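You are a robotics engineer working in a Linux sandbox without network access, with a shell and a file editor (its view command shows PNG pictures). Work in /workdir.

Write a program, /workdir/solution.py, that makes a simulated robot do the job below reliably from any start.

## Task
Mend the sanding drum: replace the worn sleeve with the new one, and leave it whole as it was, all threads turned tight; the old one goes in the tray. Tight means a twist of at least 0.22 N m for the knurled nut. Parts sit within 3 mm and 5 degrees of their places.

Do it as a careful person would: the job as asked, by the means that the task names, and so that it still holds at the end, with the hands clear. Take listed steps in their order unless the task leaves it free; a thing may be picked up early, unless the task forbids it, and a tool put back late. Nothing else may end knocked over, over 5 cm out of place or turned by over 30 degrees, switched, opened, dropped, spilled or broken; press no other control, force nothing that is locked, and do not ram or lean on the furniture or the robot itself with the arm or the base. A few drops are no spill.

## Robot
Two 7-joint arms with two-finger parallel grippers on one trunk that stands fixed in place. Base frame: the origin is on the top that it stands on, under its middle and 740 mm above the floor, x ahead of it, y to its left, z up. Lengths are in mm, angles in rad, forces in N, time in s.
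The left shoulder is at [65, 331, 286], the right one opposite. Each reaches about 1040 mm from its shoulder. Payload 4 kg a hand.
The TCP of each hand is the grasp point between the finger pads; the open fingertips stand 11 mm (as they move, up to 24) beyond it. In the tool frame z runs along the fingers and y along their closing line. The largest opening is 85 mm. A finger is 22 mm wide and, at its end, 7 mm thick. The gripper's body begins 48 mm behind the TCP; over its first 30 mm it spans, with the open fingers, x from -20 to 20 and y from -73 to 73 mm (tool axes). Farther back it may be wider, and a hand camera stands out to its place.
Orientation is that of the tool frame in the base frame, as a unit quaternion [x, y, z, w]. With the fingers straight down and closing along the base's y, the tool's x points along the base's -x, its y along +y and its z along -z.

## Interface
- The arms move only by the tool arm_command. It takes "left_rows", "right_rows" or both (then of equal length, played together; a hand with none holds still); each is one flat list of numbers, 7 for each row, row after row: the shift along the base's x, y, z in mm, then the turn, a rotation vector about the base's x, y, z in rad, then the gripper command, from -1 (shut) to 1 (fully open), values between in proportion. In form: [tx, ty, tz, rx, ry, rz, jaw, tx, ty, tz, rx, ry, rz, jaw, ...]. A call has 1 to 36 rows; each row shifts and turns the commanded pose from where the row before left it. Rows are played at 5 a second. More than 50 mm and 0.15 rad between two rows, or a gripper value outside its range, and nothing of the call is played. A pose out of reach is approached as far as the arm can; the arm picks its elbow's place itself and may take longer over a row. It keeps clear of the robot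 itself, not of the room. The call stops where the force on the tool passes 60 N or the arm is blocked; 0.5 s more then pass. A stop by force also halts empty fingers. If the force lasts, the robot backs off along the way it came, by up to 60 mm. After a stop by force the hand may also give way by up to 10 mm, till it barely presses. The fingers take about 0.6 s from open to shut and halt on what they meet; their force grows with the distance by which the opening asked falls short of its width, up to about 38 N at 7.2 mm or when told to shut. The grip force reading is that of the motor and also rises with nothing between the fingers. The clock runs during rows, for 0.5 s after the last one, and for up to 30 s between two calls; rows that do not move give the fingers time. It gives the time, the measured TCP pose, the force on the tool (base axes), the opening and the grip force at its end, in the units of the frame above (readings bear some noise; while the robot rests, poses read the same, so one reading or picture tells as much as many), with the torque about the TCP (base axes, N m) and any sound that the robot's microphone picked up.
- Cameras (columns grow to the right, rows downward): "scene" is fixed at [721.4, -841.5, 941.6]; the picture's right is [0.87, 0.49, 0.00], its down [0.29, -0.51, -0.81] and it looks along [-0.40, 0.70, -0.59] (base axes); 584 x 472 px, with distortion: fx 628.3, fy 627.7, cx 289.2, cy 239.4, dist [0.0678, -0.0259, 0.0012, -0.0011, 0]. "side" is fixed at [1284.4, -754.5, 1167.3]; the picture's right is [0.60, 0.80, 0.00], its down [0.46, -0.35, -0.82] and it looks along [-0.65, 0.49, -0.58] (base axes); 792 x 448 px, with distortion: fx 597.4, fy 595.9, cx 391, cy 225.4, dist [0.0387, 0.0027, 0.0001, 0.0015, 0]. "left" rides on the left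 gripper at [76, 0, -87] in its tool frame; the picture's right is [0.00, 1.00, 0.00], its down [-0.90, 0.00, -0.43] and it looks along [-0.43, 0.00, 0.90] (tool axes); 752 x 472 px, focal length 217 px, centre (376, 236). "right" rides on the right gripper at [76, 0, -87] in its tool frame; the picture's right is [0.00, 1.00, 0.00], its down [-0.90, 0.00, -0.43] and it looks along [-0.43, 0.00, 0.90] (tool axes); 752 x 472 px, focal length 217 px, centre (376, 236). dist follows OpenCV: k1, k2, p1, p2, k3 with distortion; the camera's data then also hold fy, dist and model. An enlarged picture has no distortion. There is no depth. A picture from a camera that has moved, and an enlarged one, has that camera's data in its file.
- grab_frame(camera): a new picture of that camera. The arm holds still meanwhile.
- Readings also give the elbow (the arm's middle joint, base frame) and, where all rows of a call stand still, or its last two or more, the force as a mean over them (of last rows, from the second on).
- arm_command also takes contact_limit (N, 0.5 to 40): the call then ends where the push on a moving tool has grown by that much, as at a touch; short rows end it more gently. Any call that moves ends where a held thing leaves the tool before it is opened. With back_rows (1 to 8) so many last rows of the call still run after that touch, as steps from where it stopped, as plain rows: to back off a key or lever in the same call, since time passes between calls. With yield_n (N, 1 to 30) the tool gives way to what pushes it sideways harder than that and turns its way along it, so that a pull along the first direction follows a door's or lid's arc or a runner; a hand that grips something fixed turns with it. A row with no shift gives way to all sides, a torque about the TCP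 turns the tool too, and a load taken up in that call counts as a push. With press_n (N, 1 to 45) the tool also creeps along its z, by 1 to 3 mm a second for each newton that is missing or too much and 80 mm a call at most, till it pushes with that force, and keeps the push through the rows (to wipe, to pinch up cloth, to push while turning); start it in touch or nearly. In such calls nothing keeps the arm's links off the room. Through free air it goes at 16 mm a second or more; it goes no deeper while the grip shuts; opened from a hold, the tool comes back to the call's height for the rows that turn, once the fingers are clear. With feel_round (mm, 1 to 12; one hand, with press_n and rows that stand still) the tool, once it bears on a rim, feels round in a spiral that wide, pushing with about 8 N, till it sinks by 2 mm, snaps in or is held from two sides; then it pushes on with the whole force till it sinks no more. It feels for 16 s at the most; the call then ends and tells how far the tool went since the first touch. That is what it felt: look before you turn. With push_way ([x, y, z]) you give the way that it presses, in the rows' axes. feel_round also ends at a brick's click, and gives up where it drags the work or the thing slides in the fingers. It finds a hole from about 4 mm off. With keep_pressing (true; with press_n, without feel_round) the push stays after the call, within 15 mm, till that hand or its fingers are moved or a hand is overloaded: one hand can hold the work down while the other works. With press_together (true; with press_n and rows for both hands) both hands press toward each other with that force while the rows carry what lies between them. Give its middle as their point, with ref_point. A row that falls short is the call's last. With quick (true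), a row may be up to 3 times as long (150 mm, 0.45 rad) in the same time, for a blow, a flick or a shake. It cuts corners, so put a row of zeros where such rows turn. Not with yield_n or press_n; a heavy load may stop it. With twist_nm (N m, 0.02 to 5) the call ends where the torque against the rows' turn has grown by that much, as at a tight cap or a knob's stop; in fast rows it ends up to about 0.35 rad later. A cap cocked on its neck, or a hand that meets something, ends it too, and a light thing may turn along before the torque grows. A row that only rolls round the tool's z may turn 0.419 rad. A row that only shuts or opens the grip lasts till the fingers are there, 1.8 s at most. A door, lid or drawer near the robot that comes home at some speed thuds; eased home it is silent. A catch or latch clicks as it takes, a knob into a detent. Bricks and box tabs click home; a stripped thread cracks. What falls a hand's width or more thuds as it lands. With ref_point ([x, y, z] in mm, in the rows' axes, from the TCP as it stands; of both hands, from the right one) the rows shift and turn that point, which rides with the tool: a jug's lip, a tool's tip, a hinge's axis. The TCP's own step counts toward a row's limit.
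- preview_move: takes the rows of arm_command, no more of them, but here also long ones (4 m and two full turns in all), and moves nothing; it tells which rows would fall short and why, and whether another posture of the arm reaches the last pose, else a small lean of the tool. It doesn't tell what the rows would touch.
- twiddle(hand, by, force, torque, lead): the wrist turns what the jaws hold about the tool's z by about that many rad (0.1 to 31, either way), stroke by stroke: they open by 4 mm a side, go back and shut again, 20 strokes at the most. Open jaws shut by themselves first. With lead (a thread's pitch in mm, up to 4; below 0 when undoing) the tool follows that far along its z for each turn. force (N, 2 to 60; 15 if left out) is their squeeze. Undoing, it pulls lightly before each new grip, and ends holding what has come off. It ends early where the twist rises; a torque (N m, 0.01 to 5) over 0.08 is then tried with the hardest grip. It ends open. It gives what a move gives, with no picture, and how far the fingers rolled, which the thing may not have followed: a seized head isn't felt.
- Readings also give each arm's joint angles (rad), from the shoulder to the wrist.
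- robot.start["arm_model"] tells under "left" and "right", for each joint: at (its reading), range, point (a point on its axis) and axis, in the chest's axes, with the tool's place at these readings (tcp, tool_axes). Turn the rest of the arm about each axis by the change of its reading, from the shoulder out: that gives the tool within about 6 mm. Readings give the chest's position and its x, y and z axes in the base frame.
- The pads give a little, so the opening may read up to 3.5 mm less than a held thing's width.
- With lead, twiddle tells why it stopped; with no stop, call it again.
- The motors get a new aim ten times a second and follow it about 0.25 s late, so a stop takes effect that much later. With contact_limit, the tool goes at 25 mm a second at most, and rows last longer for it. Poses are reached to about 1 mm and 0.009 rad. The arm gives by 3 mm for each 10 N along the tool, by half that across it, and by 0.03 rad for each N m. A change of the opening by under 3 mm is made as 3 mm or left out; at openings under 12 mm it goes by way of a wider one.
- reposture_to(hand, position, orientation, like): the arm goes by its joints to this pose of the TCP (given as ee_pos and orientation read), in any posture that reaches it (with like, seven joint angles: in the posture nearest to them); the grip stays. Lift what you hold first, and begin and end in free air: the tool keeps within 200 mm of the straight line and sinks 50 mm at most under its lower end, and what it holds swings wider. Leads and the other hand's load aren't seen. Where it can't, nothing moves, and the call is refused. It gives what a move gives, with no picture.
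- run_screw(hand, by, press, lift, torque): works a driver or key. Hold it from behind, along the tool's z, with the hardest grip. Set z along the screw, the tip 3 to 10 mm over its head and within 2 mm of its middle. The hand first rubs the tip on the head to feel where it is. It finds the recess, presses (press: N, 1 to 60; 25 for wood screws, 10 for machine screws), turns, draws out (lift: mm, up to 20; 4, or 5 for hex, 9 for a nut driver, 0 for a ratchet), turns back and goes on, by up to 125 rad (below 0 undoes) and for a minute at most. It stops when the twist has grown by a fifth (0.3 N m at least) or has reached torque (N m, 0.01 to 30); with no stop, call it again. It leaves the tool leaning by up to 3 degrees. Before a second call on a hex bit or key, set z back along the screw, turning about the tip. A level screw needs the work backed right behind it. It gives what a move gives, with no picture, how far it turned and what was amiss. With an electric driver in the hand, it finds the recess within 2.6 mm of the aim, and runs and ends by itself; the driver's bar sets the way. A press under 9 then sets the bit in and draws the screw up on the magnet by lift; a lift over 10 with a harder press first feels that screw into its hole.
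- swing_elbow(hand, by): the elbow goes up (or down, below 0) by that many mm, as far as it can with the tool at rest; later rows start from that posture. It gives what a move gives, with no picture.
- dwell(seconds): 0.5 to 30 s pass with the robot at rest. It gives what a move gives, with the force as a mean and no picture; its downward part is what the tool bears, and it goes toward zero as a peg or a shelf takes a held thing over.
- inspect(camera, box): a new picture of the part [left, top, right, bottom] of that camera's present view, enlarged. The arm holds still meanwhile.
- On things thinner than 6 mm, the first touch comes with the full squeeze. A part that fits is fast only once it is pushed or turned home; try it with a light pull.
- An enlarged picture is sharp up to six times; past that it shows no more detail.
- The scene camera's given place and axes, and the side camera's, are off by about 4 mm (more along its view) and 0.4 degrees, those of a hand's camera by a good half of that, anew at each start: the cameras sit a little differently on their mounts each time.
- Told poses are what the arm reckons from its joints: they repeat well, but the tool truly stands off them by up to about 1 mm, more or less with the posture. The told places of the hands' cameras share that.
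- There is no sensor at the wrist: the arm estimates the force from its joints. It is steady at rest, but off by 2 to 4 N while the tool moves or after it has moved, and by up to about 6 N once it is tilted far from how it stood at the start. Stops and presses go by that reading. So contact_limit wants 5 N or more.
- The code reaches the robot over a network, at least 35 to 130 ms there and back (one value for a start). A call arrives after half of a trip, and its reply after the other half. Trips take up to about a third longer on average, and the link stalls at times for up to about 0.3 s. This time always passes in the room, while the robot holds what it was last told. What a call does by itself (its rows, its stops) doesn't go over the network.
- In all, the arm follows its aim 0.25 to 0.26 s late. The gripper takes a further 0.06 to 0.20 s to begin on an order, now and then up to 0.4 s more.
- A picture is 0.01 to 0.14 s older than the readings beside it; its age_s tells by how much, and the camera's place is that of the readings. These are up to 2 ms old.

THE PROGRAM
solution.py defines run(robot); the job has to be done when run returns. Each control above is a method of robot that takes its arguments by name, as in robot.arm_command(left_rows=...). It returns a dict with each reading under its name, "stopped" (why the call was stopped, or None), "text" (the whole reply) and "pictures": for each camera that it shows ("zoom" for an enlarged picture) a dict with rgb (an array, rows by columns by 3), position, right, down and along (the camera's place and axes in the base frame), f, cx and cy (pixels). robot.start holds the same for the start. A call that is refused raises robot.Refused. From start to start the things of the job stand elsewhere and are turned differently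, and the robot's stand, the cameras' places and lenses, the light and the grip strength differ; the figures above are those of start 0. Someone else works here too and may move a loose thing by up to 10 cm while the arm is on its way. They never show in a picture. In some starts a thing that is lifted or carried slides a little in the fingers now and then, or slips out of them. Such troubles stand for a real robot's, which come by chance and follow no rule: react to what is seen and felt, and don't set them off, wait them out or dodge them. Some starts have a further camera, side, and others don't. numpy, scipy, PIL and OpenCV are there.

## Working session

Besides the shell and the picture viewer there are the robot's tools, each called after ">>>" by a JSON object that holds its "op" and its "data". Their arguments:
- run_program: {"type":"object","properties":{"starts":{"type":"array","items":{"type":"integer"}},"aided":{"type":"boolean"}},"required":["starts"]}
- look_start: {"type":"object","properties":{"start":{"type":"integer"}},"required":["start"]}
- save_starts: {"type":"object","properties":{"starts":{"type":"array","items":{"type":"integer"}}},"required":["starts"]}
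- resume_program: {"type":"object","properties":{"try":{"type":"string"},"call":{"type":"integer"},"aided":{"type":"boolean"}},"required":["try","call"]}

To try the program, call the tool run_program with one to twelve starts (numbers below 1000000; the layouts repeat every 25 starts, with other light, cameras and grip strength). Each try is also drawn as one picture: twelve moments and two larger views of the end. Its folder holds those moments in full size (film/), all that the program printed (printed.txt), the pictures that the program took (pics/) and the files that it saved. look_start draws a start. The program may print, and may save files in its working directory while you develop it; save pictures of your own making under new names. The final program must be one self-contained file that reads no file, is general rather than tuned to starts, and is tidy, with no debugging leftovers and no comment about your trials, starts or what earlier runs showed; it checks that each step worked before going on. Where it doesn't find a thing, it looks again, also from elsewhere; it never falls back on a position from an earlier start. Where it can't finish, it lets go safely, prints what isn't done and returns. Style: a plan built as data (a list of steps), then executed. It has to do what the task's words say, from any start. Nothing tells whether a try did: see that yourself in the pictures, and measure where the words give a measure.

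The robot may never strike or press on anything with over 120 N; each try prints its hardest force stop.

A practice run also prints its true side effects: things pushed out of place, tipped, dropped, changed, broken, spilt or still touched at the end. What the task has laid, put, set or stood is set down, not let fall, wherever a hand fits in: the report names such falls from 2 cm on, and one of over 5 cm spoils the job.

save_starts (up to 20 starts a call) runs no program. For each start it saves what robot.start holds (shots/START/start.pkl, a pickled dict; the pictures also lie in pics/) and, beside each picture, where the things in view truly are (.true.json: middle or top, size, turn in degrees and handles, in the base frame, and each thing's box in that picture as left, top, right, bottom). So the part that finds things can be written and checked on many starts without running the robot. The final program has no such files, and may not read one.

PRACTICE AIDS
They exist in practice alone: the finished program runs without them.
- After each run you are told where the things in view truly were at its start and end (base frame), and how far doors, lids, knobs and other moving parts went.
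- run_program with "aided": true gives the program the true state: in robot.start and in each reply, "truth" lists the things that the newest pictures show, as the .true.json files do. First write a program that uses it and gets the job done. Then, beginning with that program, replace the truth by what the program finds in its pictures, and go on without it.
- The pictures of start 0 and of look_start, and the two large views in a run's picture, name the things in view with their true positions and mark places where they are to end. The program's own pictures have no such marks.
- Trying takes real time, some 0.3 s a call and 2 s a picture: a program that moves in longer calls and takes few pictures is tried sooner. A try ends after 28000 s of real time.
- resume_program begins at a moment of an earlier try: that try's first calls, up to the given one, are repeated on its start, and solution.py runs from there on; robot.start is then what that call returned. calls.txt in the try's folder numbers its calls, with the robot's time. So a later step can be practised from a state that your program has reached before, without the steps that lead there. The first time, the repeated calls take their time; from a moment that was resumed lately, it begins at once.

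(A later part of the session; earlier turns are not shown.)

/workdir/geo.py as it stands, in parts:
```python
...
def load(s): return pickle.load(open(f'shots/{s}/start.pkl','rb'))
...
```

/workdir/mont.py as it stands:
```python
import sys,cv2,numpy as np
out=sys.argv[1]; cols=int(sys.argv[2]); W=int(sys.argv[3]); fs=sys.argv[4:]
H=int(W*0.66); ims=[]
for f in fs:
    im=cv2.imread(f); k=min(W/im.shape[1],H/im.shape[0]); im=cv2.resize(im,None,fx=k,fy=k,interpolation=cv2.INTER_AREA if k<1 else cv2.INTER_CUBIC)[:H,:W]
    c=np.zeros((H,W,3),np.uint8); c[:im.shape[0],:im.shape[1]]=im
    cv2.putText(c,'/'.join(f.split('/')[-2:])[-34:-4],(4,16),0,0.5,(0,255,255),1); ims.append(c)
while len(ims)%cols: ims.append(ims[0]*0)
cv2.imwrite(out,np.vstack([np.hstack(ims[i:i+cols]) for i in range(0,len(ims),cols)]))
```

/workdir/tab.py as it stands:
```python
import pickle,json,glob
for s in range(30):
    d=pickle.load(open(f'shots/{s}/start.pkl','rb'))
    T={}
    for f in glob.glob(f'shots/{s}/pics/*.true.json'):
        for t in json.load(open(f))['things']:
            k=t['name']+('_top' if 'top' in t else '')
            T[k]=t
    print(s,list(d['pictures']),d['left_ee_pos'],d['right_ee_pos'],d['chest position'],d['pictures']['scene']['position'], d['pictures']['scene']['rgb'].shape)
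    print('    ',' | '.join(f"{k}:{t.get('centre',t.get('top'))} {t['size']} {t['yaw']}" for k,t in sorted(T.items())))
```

```bash
cd /workdir; python tab.py; cat shots/0/pics/*scene.true.json | head -150; ls runs; ls runs/017_start1 runs/017_start1/pics
```

```text
0 ['scene', 'right', 'left', 'side'] [286.1, 244.2, 427.1] [459.8, 9.0, 378.2] [0.0, 0.1, 285.8] [ 721.4 -841.5  941.6] (472, 584, 3)
     guide ring:[150.0, 80.0, 139.0] [58.0, 58.0, 12.0] 90.0 | knurled nut:[150.0, 80.0, 153.0] [36.0, 36.0, 17.0] 90.0 | new sleeve:[172.0, 237.0, 37.0] [52.0, 52.0, 74.0] 87.0 | tray_top:[140.0, -190.0, 4.0] [136.0, 116.0] 90.0 | worn sleeve:[150.0, 80.0, 95.0] [52.0, 52.0, 74.0] 90.0
1 ['scene', 'right', 'left', 'side'] [341.1, 422.8, 444.8] [369.2, 73.0, 323.5] [0.1, -0.0, 285.8] [ 914.2 -882.4 1241.2] (472, 584, 3)
     guide ring:[150.0, 180.0, 139.0] [58.0, 58.0, 12.0] 90.0 | knurled nut:[150.0, 180.0, 153.0] [36.0, 36.0, 17.0] 90.0 | new sleeve:[225.0, 420.0, 37.0] [52.0, 52.0, 74.0] -23.0 | tray:[140.0, -90.0, 20.0] [150.0, 130.0, 40.0] 90.0 | tray_top:[140.0, -90.0, 4.0] [136.0, 116.0] 90.0 | worn sleeve:[150.0, 180.0, 95.0] [52.0, 52.0, 74.0] 90.0
2 ['scene', 'right', 'left', 'side'] [454.0, 477.1, 382.0] [453.8, 75.0, 352.2] [0.1, 0.0, 285.8] [ 635.6 -437.7  715.8] (472, 584, 3)
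     guide ring:[150.0, 180.0, 139.0] [58.0, 58.0, 12.0] 90.0 | knurled nut:[150.0, 180.0, 153.0] [36.0, 36.0, 17.0] 90.0 | new sleeve:[236.0, 287.0, 37.0] [52.0, 52.0, 74.0] -65.0 | tray_top:[140.0, -90.0, 4.0] [136.0, 116.0] 90.0 | worn sleeve:[150.0, 180.0, 95.0] [52.0, 52.0, 74.0] 90.0
3 ['scene', 'right', 'left', 'side'] [453.1, -79.6, 323.2] [307.8, -448.1, 439.3] [0.1, -0.0, 285.8] [-224.4  260.7  908.4] (472, 584, 3)
     guide ring:[100.0, -130.0, 139.0] [58.0, 58.0, 12.0] -90.0 | knurled nut:[100.0, -130.0, 153.0] [36.0, 36.0, 17.0] -90.0 | leaflet:[350.0, -245.0, 133.0] [420.0, 193.0, 265.0] -87.0 | new sleeve:[194.0, -428.0, 37.0] [52.0, 52.0, 74.0] -174.0 | tray_top:[110.0, 140.0, 4.0] [136.0, 116.0] -90.0 | worn sleeve:[100.0, -130.0, 95.0] [52.0, 52.0, 74.0] -90.0
4 ['scene', 'right', 'left', 'side'] [304.1, 450.9, 414.6] [376.6, 4.2, 396.6] [0.1, 0.1, 285.8] [ 544.7 -455.1  712.6] (472, 584, 3)
     guide ring:[150.0, 180.0, 139.0] [58.0, 58.0, 12.0] 90.0 | knurled nut:[150.0, 180.0, 153.0] [36.0, 36.0, 17.0] 90.0 | new sleeve:[227.0, 337.0, 37.0] [52.0, 52.0, 74.0] -130.0 | tray_top:[140.0, -90.0, 4.0] [136.0, 116.0] 90.0 | worn sleeve:[150.0, 180.0, 95.0] [52.0, 52.0, 74.0] 90.0
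5 ['scene', 'right', 'left', 'side'] [350.5, 532.9, 352.7] [368.9, 72.2, 353.2] [0.1, -0.0, 285.9] [ 519.4 -272.9  915.1] (472, 584, 3)
     guide ring:[100.0, 130.0, 139.0] [58.0, 58.0, 12.0] 90.0 | knurled nut:[100.0, 130.0, 153.0] [36.0, 36.0, 17.0] 90.0 | new sleeve:[17.0, 201.0, 37.0] [52.0, 52.0, 74.0] 167.0 | tray_top:[90.0, -140.0, 4.0] [136.0, 116.0] 90.0 | worn sleeve:[100.0, 130.0, 95.0] [52.0, 52.0, 74.0] 90.0
6 ['scene', 'right', 'left', 'side'] [363.8, 557.2, 406.1] [459.6, 12.4, 372.5] [-0.0, -0.0, 286.0] [ 669.2 -416.8  747.3] (472, 584, 3)
     guide ring:[100.0, 130.0, 139.0] [58.0, 58.0, 12.0] 90.0 | knurled nut:[100.0, 130.0, 153.0] [36.0, 36.0, 17.0] 90.0 | new sleeve:[167.0, 271.0, 37.0] [52.0, 52.0, 74.0] -147.0 | tray_top:[90.0, -140.0, 4.0] [136.0, 116.0] 90.0 | worn sleeve:[100.0, 130.0, 95.0] [52.0, 52.0, 74.0] 90.0
7 ['scene', 'right', 'left', 'side'] [448.8, 437.3, 360.1] [375.2, 39.0, 323.8] [-0.0, -0.1, 285.8] [ 1097.4 -1035.6  1037.7] (472, 584, 3)
     guide ring:[100.0, 80.0, 139.0] [58.0, 58.0, 12.0] 90.0 | knurled nut:[100.0, 80.0, 153.0] [36.0, 36.0, 17.0] 90.0 | new sleeve:[174.0, 213.0, 37.0] [52.0, 52.0, 74.0] 0.0 | tray_top:[90.0, -190.0, 4.0] [136.0, 116.0] 90.0 | worn sleeve:[100.0, 80.0, 95.0] [52.0, 52.0, 74.0] 90.0
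8 ['scene', 'right', 'left', 'side'] [384.2, 384.2, 426.5] [456.2, -56.8, 378.0] [-0.1, 0.1, 286.0] [ 718.1 -486.4  648.8] (472, 584, 3)
     guide ring:[150.0, 80.0, 139.0] [58.0, 58.0, 12.0] 90.0 | knurled nut:[150.0, 80.0, 153.0] [36.0, 36.0, 17.0] 90.0 | new sleeve:[73.0, 155.0, 37.0] [52.0, 52.0, 74.0] -11.0 | tray_top:[140.0, -190.0, 4.0] [136.0, 116.0] 90.0 | worn sleeve:[150.0, 80.0, 95.0] [52.0, 52.0, 74.0] 90.0
9 ['scene', 'right', 'left', 'side'] [378.0, 448.4, 438.0] [374.2, 40.9, 323.5] [-0.2, 0.0, 285.5] [-203.9 -301.   866.4] (472, 584, 3)
     guide ring:[150.0, 180.0, 139.0] [58.0, 58.0, 12.0] 90.0 | knurled nut:[150.0, 180.0, 153.0] [36.0, 36.0, 17.0] 90.0 | new sleeve:[202.0, 336.0, 37.0] [52.0, 52.0, 74.0] -33.0 | tray:[140.0, -90.0, 20.0] [150.0, 130.0, 40.0] 90.0 | tray_top:[140.0, -90.0, 4.0] [136.0, 116.0] 90.0 | worn sleeve:[150.0, 180.0, 95.0] [52.0, 52.0, 74.0] 90.0
10 ['scene', 'right', 'left', 'side'] [376.3, -11.4, 444.0] [397.0, -485.4, 399.7] [0.0, -0.1, 285.6] [-409.9  629.1 1093.9] (472, 584, 3)
     guide ring:[100.0, -130.0, 139.0] [58.0, 58.0, 12.0] -90.0 | knurled nut:[100.0, -130.0, 153.0] [36.0, 36.0, 17.0] -90.0 | leaflet:[351.0, -248.0, 133.0] [420.0, 193.0, 265.0] -92.0 | new sleeve:[189.0, -306.0, 37.0] [52.0, 52.0, 74.0] -60.0 | tray_top:[110.0, 140.0, 4.0] [136.0, 116.0] -90.0 | worn sleeve:[100.0, -130.0, 95.0] [52.0, 52.0, 74.0] -90.0
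11 ['scene', 'right', 'left', 'side'] [393.6, 543.4, 360.8] [376.4, 1.2, 450.4] [-0.1, -0.0, 285.8] [ 511.8 -246.3  921.9] (472, 584, 3)
     guide ring:[150.0, 180.0, 139.0] [58.0, 58.0, 12.0] 90.0 | knurled nut:[150.0, 180.0, 153.0] [36.0, 36.0, 17.0] 90.0 | new sleeve:[-2.0, 199.0, 37.0] [52.0, 52.0, 74.0] -100.0 | tray_top:[140.0, -90.0, 4.0] [136.0, 116.0] 90.0 | worn sleeve:[150.0, 180.0, 95.0] [52.0, 52.0, 74.0] 90.0
12 ['scene', 'right', 'left', 'side'] [334.3, 315.5, 431.4] [375.7, 22.0, 445.9] [0.1, -0.0, 285.8] [1026.  -874.8 1210.5] (472, 584, 3)
     guide ring:[150.0, 80.0, 139.0] [58.0, 58.0, 12.0] 90.0 | knurled nut:[150.0, 80.0, 153.0] [36.0, 36.0, 17.0] 90.0 | new sleeve:[36.0, 191.0, 37.0] [52.0, 52.0, 74.0] -145.0 | tray_top:[140.0, -190.0, 4.0] [136.0, 116.0] 90.0 | worn sleeve:[150.0, 80.0, 95.0] [52.0, 52.0, 74.0] 90.0
13 ['scene', 'right', 'left', 'side'] [326.5, 434.5, 437.6] [374.3, 37.6, 323.5] [0.1, 0.1, 285.8] [-102.2   24.6  804. ] (472, 584, 3)
     guide ring:[49.0, 191.0, 139.0] [58.0, 58.0, 12.0] -135.0 | knurled nut:[49.0, 191.0, 153.0] [36.0, 36.0, 17.0] -135.0 | leaflet:[328.0, 43.0, 133.0] [420.0, 193.0, 265.0] -135.0 | new sleeve:[93.0, 91.0, 37.0] [52.0, 52.0, 74.0] 18.0 | tray:[247.0, 375.0, 20.0] [150.0, 130.0, 40.0] -135.0 | tray_top:[247.0, 375.0, 4.0] [136.0, 116.0] -135.0 | worn sleeve:[49.0, 191.0, 95.0] [52.0, 52.0, 74.0] -135.0
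14 ['scene', 'right', 'left', 'side'] [371.4, -59.2, 453.3] [386.7, -517.6, 424.0] [0.1, 0.0, 285.8] [-167.4  499.7  840.9] (472, 584, 3)
     guide ring:[100.0, -130.0, 139.0] [58.0, 58.0, 12.0] -90.0 | knurled nut:[100.0, -130.0, 153.0] [36.0, 36.0, 17.0] -90.0 | leaflet:[443.0, -236.0, 133.0] [420.0, 193.0, 265.0] -98.0 | new sleeve:[194.0, -181.0, 37.0] [52.0, 52.0, 74.0] -123.0 | tray_top:[110.0, 140.0, 4.0] [136.0, 116.0] -90.0 | worn sleeve:[100.0, -130.0, 95.0] [52.0, 52.0, 74.0] -90.0
15 ['scene', 'right', 'left', 'side'] [379.7, 494.1, 385.8] [459.7, 15.6, 362.8] [0.2, 0.1, 286.0] [1257.5 -648.1 1155.8] (472, 584, 3)
     guide ring:[100.0, 130.0, 139.0] [58.0, 58.0, 12.0] 90.0 | knurled nut:[100.0, 130.0, 153.0] [36.0, 36.0, 17.0] 90.0 | new sleeve:[133.0, 260.0, 37.0] [52.0, 52.0, 74.0] 96.0 | tray_top:[90.0, -140.0, 4.0] [136.0, 116.0] 90.0 | worn sleeve:[100.0, 130.0, 95.0] [52.0, 52.0, 74.0] 90.0
16 ['scene', 'right', 'left', 'side'] [368.4, 565.7, 363.8] [376.1, 0.0, 346.4] [-0.0, -0.0, 285.7] [ 433.4 -552.6  662.8] (472, 584, 3)
     guide ring:[150.0, 180.0, 139.0] [58.0, 58.0, 12.0] 90.0 | knurled nut:[150.0, 180.0, 153.0] [36.0, 36.0, 17.0] 90.0 | new sleeve:[241.0, 430.0, 37.0] [52.0, 52.0, 74.0] -146.0 | tray:[140.0, -90.0, 20.0] [150.0, 130.0, 40.0] 90.0 | tray_top:[140.0, -90.0, 4.0] [136.0, 116.0] 90.0 | worn sleeve:[150.0, 180.0, 95.0] [52.0, 52.0, 74.0] 90.0
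17 ['scene', 'right', 'left', 'side'] [401.3, 482.3, 361.4] [375.4, 24.0, 323.6] [-0.0, -0.1, 285.9] [ 675.2 -574.5 1112.2] (472, 584, 3)
     guide ring:[150.0, 130.0, 139.0] [58.0, 58.0, 12.0] 90.0 | knurled nut:[150.0, 130.0, 153.0] [36.0, 36.0, 17.0] 90.0 | new sleeve:[42.0, 176.0, 37.0] [52.0, 52.0, 74.0] 106.0 | tray:[140.0, -140.0, 20.0] [150.0, 130.0, 40.0] 90.0 | tray_top:[140.0, -140.0, 4.0] [136.0, 116.0] 90.0 | worn sleeve:[150.0, 130.0, 95.0] [52.0, 52.0, 74.0] 90.0
18 ['scene', 'right', 'left', 'side'] [403.6, 410.5, 392.6] [458.5, -38.2, 405.3] [-0.0, 0.1, 285.8] [ 493.1 -479.4  847.2] (472, 584, 3)
     guide ring:[150.0, 80.0, 139.0] [58.0, 58.0, 12.0] 90.0 | knurled nut:[150.0, 80.0, 153.0] [36.0, 36.0, 17.0] 90.0 | new sleeve:[153.0, 216.0, 37.0] [52.0, 52.0, 74.0] -148.0 | tray_top:[140.0, -190.0, 4.0] [136.0, 116.0] 90.0 | worn sleeve:[150.0, 80.0, 95.0] [52.0, 52.0, 74.0] 90.0
19 ['scene', 'right', 'left', 'side'] [403.9, 478.6, 409.5] [374.9, 31.9, 390.2] [0.1, 0.1, 285.8] [ 629.3 -679.9  998.8] (472, 584, 3)
     guide ring:[150.0, 180.0, 139.0] [58.0, 58.0, 12.0] 90.0 | knurled nut:[150.0, 180.0, 153.0] [36.0, 36.0, 17.0] 90.0 | new sleeve:[254.0, 352.0, 37.0] [52.0, 52.0, 74.0] -21.0 | tray_top:[140.0, -90.0, 4.0] [136.0, 116.0] 90.0 | worn sleeve:[150.0, 180.0, 95.0] [52.0, 52.0, 74.0] 90.0
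20 ['scene', 'right', 'left', 'side'] [456.3, -53.6, 404.5] [421.9, -481.5, 375.8] [0.1, -0.1, 285.9] [-177.2  522.8  770. ] (472, 584, 3)
     guide ring:[100.0, -130.0, 139.0] [58.0, 58.0, 12.0] -90.0 | knurled nut:[100.0, -130.0, 153.0] [36.0, 36.0, 17.0] -90.0 | leaflet:[429.0, -247.0, 133.0] [420.0, 193.0, 265.0] -109.0 | new sleeve:[192.0, -307.0, 37.0] [52.0, 52.0, 74.0] -57.0 | tray_top:[110.0, 140.0, 4.0] [136.0, 116.0] -90.0 | worn sleeve:[100.0, -130.0, 95.0] [52.0, 52.0, 74.0] -90.0
21 ['scene', 'right', 'left', 'side'] [365.0, 402.3, 424.0] [368.6, 74.4, 352.7] [-0.1, 0.1, 285.7] [ 721.9 -795.4  809.6] (472, 584, 3)
     guide ring:[150.0, 180.0, 139.0] [58.0, 58.0, 12.0] 90.0 | knurled nut:[150.0, 180.0, 153.0] [36.0, 36.0, 17.0] 90.0 | new sleeve:[192.0, 346.0, 37.0] [52.0, 52.0, 74.0] -20.0 | tray:[140.0, -90.0, 20.0] [150.0, 130.0, 40.0] 90.0 | tray_top:[140.0, -90.0, 4.0] [136.0, 116.0] 90.0 | worn sleeve:[150.0, 180.0, 95.0] [52.0, 52.0, 74.0] 90.0
22 ['scene', 'right', 'left', 'side'] [313.0, 444.3, 445.1] [459.1, 22.2, 387.0] [0.4, 0.1, 285.7] [ 540.5 -530.1  673.3] (472, 584, 3)
     guide ring:[100.0, 130.0, 139.0] [58.0, 58.0, 12.0] 90.0 | knurled nut:[100.0, 130.0, 153.0] [36.0, 36.0, 17.0] 90.0 | new sleeve:[183.0, 301.0, 37.0] [52.0, 52.0, 74.0] -15.0 | tray_top:[90.0, -140.0, 4.0] [136.0, 116.0] 90.0 | worn sleeve:[100.0, 130.0, 95.0] [52.0, 52.0, 74.0] 90.0
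23 ['scene', 'right', 'left', 'side'] [430.4, 456.6, 403.8] [372.4, 54.6, 323.6] [0.0, -0.1, 286.0] [ 430.8 -599.1  709.9] (472, 584, 3)
     guide ring:[100.0, 130.0, 139.0] [58.0, 58.0, 12.0] 90.0 | knurled nut:[100.0, 130.0, 153.0] [36.0, 36.0, 17.0] 90.0 | new sleeve:[155.0, 30.0, 37.0] [52.0, 52.0, 74.0] 105.0 | tray_top:[90.0, -140.0, 4.0] [136.0, 116.0] 90.0 | worn sleeve:[100.0, 130.0, 95.0] [52.0, 52.0, 74.0] 90.0
24 ['scene', 'right', 'left', 'side'] [404.5, 479.5, 372.6] [368.8, 70.0, 351.7] [0.0, 0.0, 285.9] [ 540.5 -380.3  860.7] (472, 584, 3)
     guide ring:[100.0, 130.0, 139.0] [58.0, 58.0, 12.0] 90.0 | knurled nut:[100.0, 130.0, 153.0] [36.0, 36.0, 17.0] 90.0 | new sleeve:[172.0, 251.0, 37.0] [52.0, 52.0, 74.0] 82.0 | tray_top:[90.0, -140.0, 4.0] [136.0, 116.0] 90.0 | worn sleeve:[100.0, 130.0, 95.0] [52.0, 52.0, 74.0] 90.0
25 ['scene', 'right', 'left', 'side'] [345.7, 303.6, 411.3] [459.3, -22.1, 377.8] [-0.0, 0.1, 285.8] [ 540.  -491.2  869.1] (472, 584, 3)
     guide ring:[150.0, 80.0, 139.0] [58.0, 58.0, 12.0] 90.0 | knurled nut:[150.0, 80.0, 153.0] [36.0, 36.0, 17.0] 90.0 | new sleeve:[172.0, 237.0, 37.0] [52.0, 52.0, 74.0] 87.0 | tray_top:[140.0, -190.0, 4.0] [136.0, 116.0] 90.0 | worn sleeve:[150.0, 80.0, 95.0] [52.0, 52.0, 74.0] 90.0
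26 ['scene', 'right', 'left', 'side'] [375.6, 501.8, 399.7] [373.7, 41.6, 323.4] [-0.2, -0.2, 285.8] [ 725.5 -751.9  808.1] (472, 584, 3)
     guide ring:[150.0, 180.0, 139.0] [58.0, 58.0, 12.0] 90.0 | knurled nut:[150.0, 180.0, 153.0] [36.0, 36.0, 17.0] 90.0 | new sleeve:[225.0, 420.0, 37.0] [52.0, 52.0, 74.0] -23.0 | tray:[140.0, -90.0, 20.0] [150.0, 130.0, 40.0] 90.0 | tray_top:[140.0, -90.0, 4.0] [136.0, 116.0] 90.0 | worn sleeve:[150.0, 180.0, 95.0] [52.0, 52.0, 74.0] 90.0
27 ['scene', 'right', 'left', 'side'] [355.0, 494.8, 351.8] [375.2, 37.3, 348.3] [0.1, -0.1, 285.7] [ 570.8 -439.1  710.1] (472, 584, 3)
     guide ring:[150.0, 180.0, 139.0] [58.0, 58.0, 12.0] 90.0 | knurled nut:[150.0, 180.0, 153.0] [36.0, 36.0, 17.0] 90.0 | new sleeve:[236.0, 287.0, 37.0] [52.0, 52.0, 74.0] -65.0 | tray:[140.0, -90.0, 20.0] [150.0, 130.0, 40.0] 90.0 | tray_top:[140.0, -90.0, 4.0] [136.0, 116.0] 90.0 | worn sleeve:[150.0, 180.0, 95.0] [52.0, 52.0, 74.0] 90.0
28 ['scene', 'right', 'left', 'side'] [452.7, -82.2, 323.0] [393.0, -488.5, 408.0] [-0.1, -0.1, 285.9] [-246.2  552.4  663.9] (472, 584, 3)
     guide ring:[100.0, -130.0, 139.0] [58.0, 58.0, 12.0] -90.0 | knurled nut:[100.0, -130.0, 153.0] [36.0, 36.0, 17.0] -90.0 | leaflet:[350.0, -245.0, 133.0] [420.0, 193.0, 265.0] -87.0 | new sleeve:[194.0, -428.0, 37.0] [52.0, 52.0, 74.0] -174.0 | tray_top:[110.0, 140.0, 4.0] [136.0, 116.0] -90.0 | worn sleeve:[100.0, -130.0, 95.0] [52.0, 52.0, 74.0] -90.0
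29 ['scene', 'right', 'left', 'side'] [343.5, 421.2, 452.4] [458.8, 36.7, 367.3] [-0.1, -0.2, 285.8] [ 494.3 -546.6  630.8] (472, 584, 3)
     guide ring:[150.0, 180.0, 139.0] [58.0, 58.0, 12.0] 90.0 | knurled nut:[150.0, 180.0, 153.0] [36.0, 36.0, 17.0] 90.0 | new sleeve:[227.0, 336.0, 37.0] [52.0, 52.0, 74.0] -130.0 | tray_top:[140.0, -90.0, 4.0] [136.0, 116.0] 90.0 | worn sleeve:[150.0, 180.0, 95.0] [52.0, 52.0, 74.0] 90.0
{"time_s": 0.0, "things": [{"name": "new sleeve", "centre": [172.0, 237.0, 37.0], "size": [52.0, 52.0, 74.0], "yaw": 87.0, "tilt": 0, "foot_top_z": [0.0, 74.0], "box": [300, 222, 323, 259]}, {"name": "guide ring", "centre": [150.0, 80.0, 139.0], "size": [58.0, 58.0, 12.0], "yaw": 90.0, "tilt": 0, "foot_top_z": [133.0, 145.0], "box": [255, 230, 283, 247]}, {"name": "knurled nut", "centre": [150.0, 80.0, 153.0], "size": [36.0, 36.0, 17.0], "yaw": 90.0, "tilt": 0, "foot_top_z": [145.0, 162.0], "box": [261, 224, 278, 239]}, {"name": "worn sleeve", "centre": [150.0, 80.0, 95.0], "size": [52.0, 52.0, 74.0], "yaw": 90.0, "tilt": 0, "foot_top_z": [58.0, 132.0], "box": [258, 243, 281, 274]}, {"name": "tray", "top": [140.0, -190.0, 4.0], "size": [136.0, 116.0], "yaw": 90.0}]}003_start3
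004_start0
005_start0
006_start0
007_start0
008_start0
009_start0
010_start0
011_start0
012_start0
013_start0
014_start0
015_start0
016_start0
017_start1
017_start13
017_start14
017_start3
017_start5
017_start7
runs/017_start1:
calls.txt
d0.pkl
d0.png
d1.pkl
d1.png
d2.pkl
d2.png
film
film.png
pics
printed.txt
solution.py
v0.pkl
v0.png
v1.pkl
v1.png
v2.pkl
v2.png
v3.pkl
v3.png
w0.pkl
w0.png
w1.pkl
w1.png
w2.pkl
w2.png

runs/017_start1/pics:
000_left.json
000_left.png
000_right.json
000_right.png
000_scene.json
000_scene.png
000_side.json
000_side.png
006_right.json
006_right.png
008_right.json
008_right.png
010_right.json
010_right.png
011_scene.json
011_scene.png
016_right.json
016_right.png
017_zoom.json
017_zoom.png
020_right.json
020_right.png
021_zoom.json
021_zoom.png
024_right.json
024_right.png
025_zoom.json
025_zoom.png
```

```bash
cd /workdir; python mont.py v/a.png 3 640 runs/017_start1/v0.png runs/017_start1/v1.png runs/017_start1/v2.png runs/017_start1/v3.png runs/017_start1/w0.png runs/017_start1/d0.png runs/017_start3/v0.png runs/017_start3/v1.png runs/017_start3/v2.png runs/017_start3/v3.png runs/017_start3/w1.png runs/017_start3/d1.png; ls runs/0{04,05,06,07,08,09,10,11}_start0/*.png; python - <<'E'
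import pickle
d=pickle.load(open('/workdir/runs/017_start1/d0.pkl','rb'))
print({k:(v if k!='rgb' else v.shape) for k,v in d['pic'].items()})
print(d['state'].keys())
d=pickle.load(open('/workdir/shots/0/start.pkl','rb'))
print(d['arm_model'])
print(d['text'])
E
```

```text
runs/004_start0/above.png
runs/004_start0/at.png
runs/004_start0/film.png
runs/004_start0/near.png
runs/004_start0/nearz.png
runs/004_start0/scenez.png
runs/004_start0/sidez.png
runs/005_start0/film.png
runs/005_start0/t1.png
runs/005_start0/t1z.png
runs/005_start0/t2.png
runs/005_start0/t2z.png
runs/005_start0/t3.png
runs/005_start0/t3z.png
runs/006_start0/film.png
runs/006_start0/s.png
runs/006_start0/up.png
runs/006_start0/upz.png
runs/007_start0/film.png
runs/007_start0/nut.png
runs/007_start0/nutz.png
runs/007_start0/ring.png
runs/007_start0/ringdown.png
runs/007_start0/ringdownz.png
runs/007_start0/ringup.png
runs/007_start0/ringups.png
runs/007_start0/ringupz.png
runs/007_start0/ringz.png
runs/007_start0/s0.png
runs/007_start0/s1.png
runs/007_start0/s2.png
runs/007_start0/s3.png
runs/007_start0/s4.png
runs/007_start0/sc.png
runs/007_start0/sleeve.png
runs/007_start0/sleevez.png
runs/007_start0/sls.png
runs/007_start0/slup.png
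runs/007_start0/slupz.png
runs/008_start0/film.png
runs/008_start0/nut.png
runs/008_start0/nutz.png
runs/008_start0/ring.png
runs/008_start0/ringdown.png
runs/008_start0/ringdownz.png
runs/008_start0/ringup.png
runs/008_start0/ringups.png
runs/008_start0/ringupz.png
runs/008_start0/ringz.png
runs/008_start0/s0.png
runs/008_start0/s1.png
runs/008_start0/s2.png
runs/008_start0/s3.png
runs/008_start0/s4.png
runs/008_start0/sc.png
runs/008_start0/sleeve.png
runs/008_start0/sleevez.png
runs/008_start0/sls.png
runs/008_start0/slup.png
runs/008_start0/slupz.png
runs/009_start0/core.png
runs/009_start0/corez.png
runs/009_start0/film.png
runs/009_start0/new.png
runs/009_start0/newheld.png
runs/009_start0/newheldz.png
runs/009_start0/newz.png
runs/009_start0/on.png
runs/009_start0/onz.png
runs/009_start0/t.png
runs/009_start0/tray.png
runs/009_start0/trayz.png
runs/010_start0/film.png
runs/010_start0/nutheld.png
runs/010_start0/nutheldz.png
runs/010_start0/nuton.png
runs/010_start0/nutonz.png
runs/010_start0/t.png
runs/011_start0/film.png
runs/011_start0/nutheld.png
runs/011_start0/nutheldz.png
runs/011_start0/nuton.png
runs/011_start0/nutonz.png
runs/011_start0/t.png
{'position': array([224.8, 180.4, 286.8]), 'right': array([-2.0e-04, -1.0e+00, -4.3e-03]), 'down': array([-0.9026, -0.0017,  0.4305]), 'along': array([-0.4305,  0.004 , -0.9026]), 'f': 853.3, 'cx': 372.1, 'cy': 200.6, 'age_s': 0.039, 'rgb': (472, 752, 3)}
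dict_keys(['stopped', 'text', 'clock', 'left_ee_pos', 'left_orientation', 'left_contact_force', 'left_ft_torque', 'left_width', 'left_gripper_force', 'left_joint angles', 'left_elbow', 'right_ee_pos', 'right_orientation', 'right_contact_force', 'right_ft_torque', 'right_width', 'right_gripper_force', 'right_joint angles', 'right_elbow', 'chest position', 'chest axes', 'truth'])
{'left': {'at': [1.4467, -0.29514, 0.74002, 1.64288, 0.20211, 1.71915, 2.44625], 'range': [[-3.05433, 3.05433], [-2.19911, 2.19911], [-3.05433, 3.05433], [0.03491, 2.53073], [-3.05433, 3.05433], [-2.04204, 2.04204], [-3.05433, 3.05433]], 'point': [[60.0, 330.0, -128.3], [65.3, 330.7, 0.0], [64.1, 392.2, 201.3], [52.3, 448.2, 403.9], [206.0, 310.8, 435.4], [286.1, 243.2, 450.8], [285.9, 243.7, 283.4]], 'axis': [[0.0, 0.0, -1.0], [0.9923, 0.1238, 0.0], [-0.036, 0.2886, 0.9568], [0.6529, 0.7316, -0.1961], [0.7572, -0.6368, 0.1454], [0.6434, 0.7656, 0.0026], [-0.0003, 0.0036, -1.0]], 'slides': [False, False, False, False, False, False, False], 'tcp': [285.9, 244.2, 141.3], 'tool_axes': [[-1.0, 0.0035, 0.0003], [0.0035, 1.0, 0.0036], [-0.0003, 0.0036, -1.0]]}, 'right': {'at': [0.68399, 0.52814, -0.03595, 0.92188, 0.01833, 1.69018, 2.42932], 'range': [[-3.05433, 3.05433], [-2.19911, 2.19911], [-3.05433, 3.05433], [0.03491, 2.53073], [-3.05433, 3.05433], [-2.04204, 2.04204], [-3.05433, 3.05433]], 'point': [[60.0, -330.0, -128.3], [63.4, -334.2, 0.0], [149.6, -272.1, 181.8], [227.6, -200.3, 363.6], [379.9, -60.2, 388.9], [459.4, 8.7, 401.7], [459.5, 9.0, 234.2]], 'axis': [[0.0, 0.0, 1.0], [-0.6318, 0.7751, 0.0], [-0.3905, -0.3184, -0.8638], [-0.6555, 0.755, 0.0181], [-0.751, -0.6491, -0.1209], [-0.6539, 0.7566, -0.0002], [-0.0015, -0.001, 1.0]], 'slides': [False, False, False, False, False, False, False],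 'tcp': [459.7, 9.1, 92.2], 'tool_axes': [[-1.0, -0.0004, -0.0015], [-0.0004, 1.0, 0.001], [0.0015, 0.001, -1.0]]}}
clock: 0.0
left_ee_pos: [286.1, 244.2, 427.1]
left_orientation: [0.002, 1.0, 0.002, 0.0]
left_contact_force: [0.0, 0.0, 0.0]
left_ft_torque: [0.0, 0.0, 0.0]
left_width: 85.2
left_gripper_force: 0.0
left_joint angles: [1.447, -0.295, 0.74, 1.642, 0.202, 1.719, 2.447]
left_elbow: [52.9, 448.1, 690.2]
right_ee_pos: [459.8, 9.0, 378.2]
right_orientation: [0.0, 1.0, 0.001, 0.001]
right_contact_force: [0.0, 0.0, 0.0]
right_ft_torque: [0.0, 0.0, 0.0]
right_width: 85.2
right_gripper_force: 0.0
right_joint angles: [0.684, 0.529, -0.037, 0.922, 0.019, 1.689, 2.429]
right_elbow: [227.1, -200.0, 648.8]
chest position: [0.0, 0.1, 285.8]
chest axes: [[1.0, -0.0004, 0.0], [0.0004, 1.0, 0.0], [0.0, 0.0, 1.0]]
```

View /workdir/v/a.png

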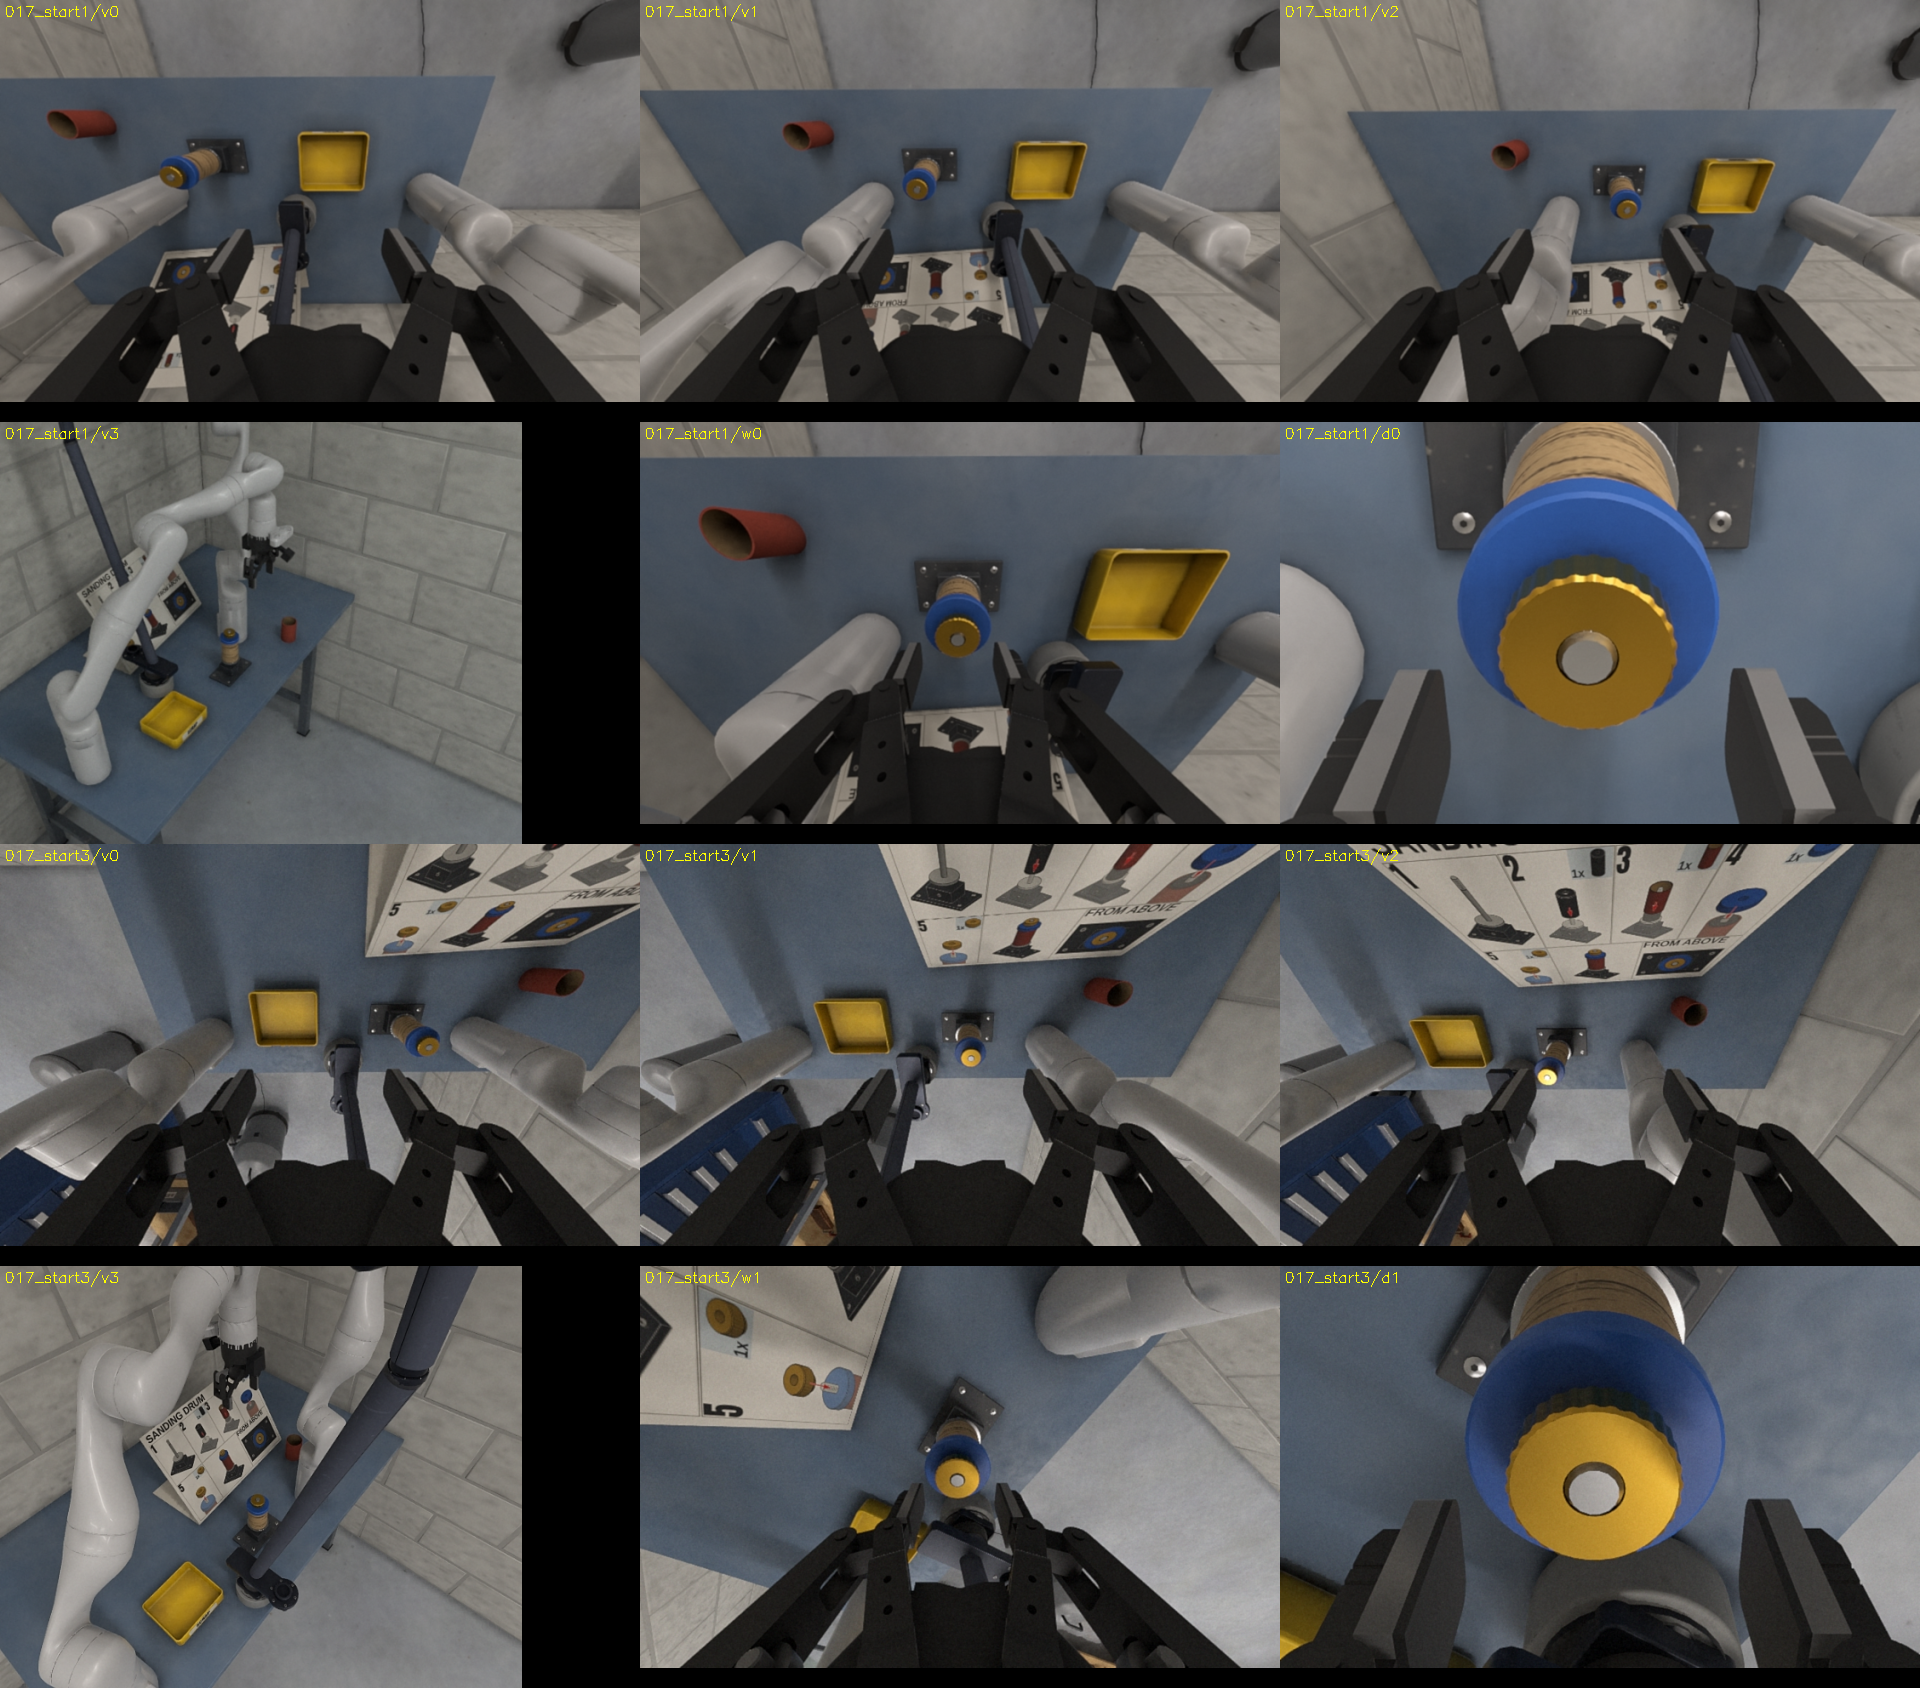

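```bash
cd /workdir; python mont.py v/a.png 3 640 runs/008_start0/ringupz.png runs/011_start0/nutheldz.png runs/009_start0/newheldz.png runs/008_start0/nutz.png runs/008_start0/ringdownz.png runs/009_start0/newz.png runs/009_start0/corez.png runs/009_start0/onz.png runs/009_start0/trayz.png runs/008_start0/ringz.png runs/011_start0/nutonz.png runs/009_start0/newheld.png
```

```text
(no output)
```

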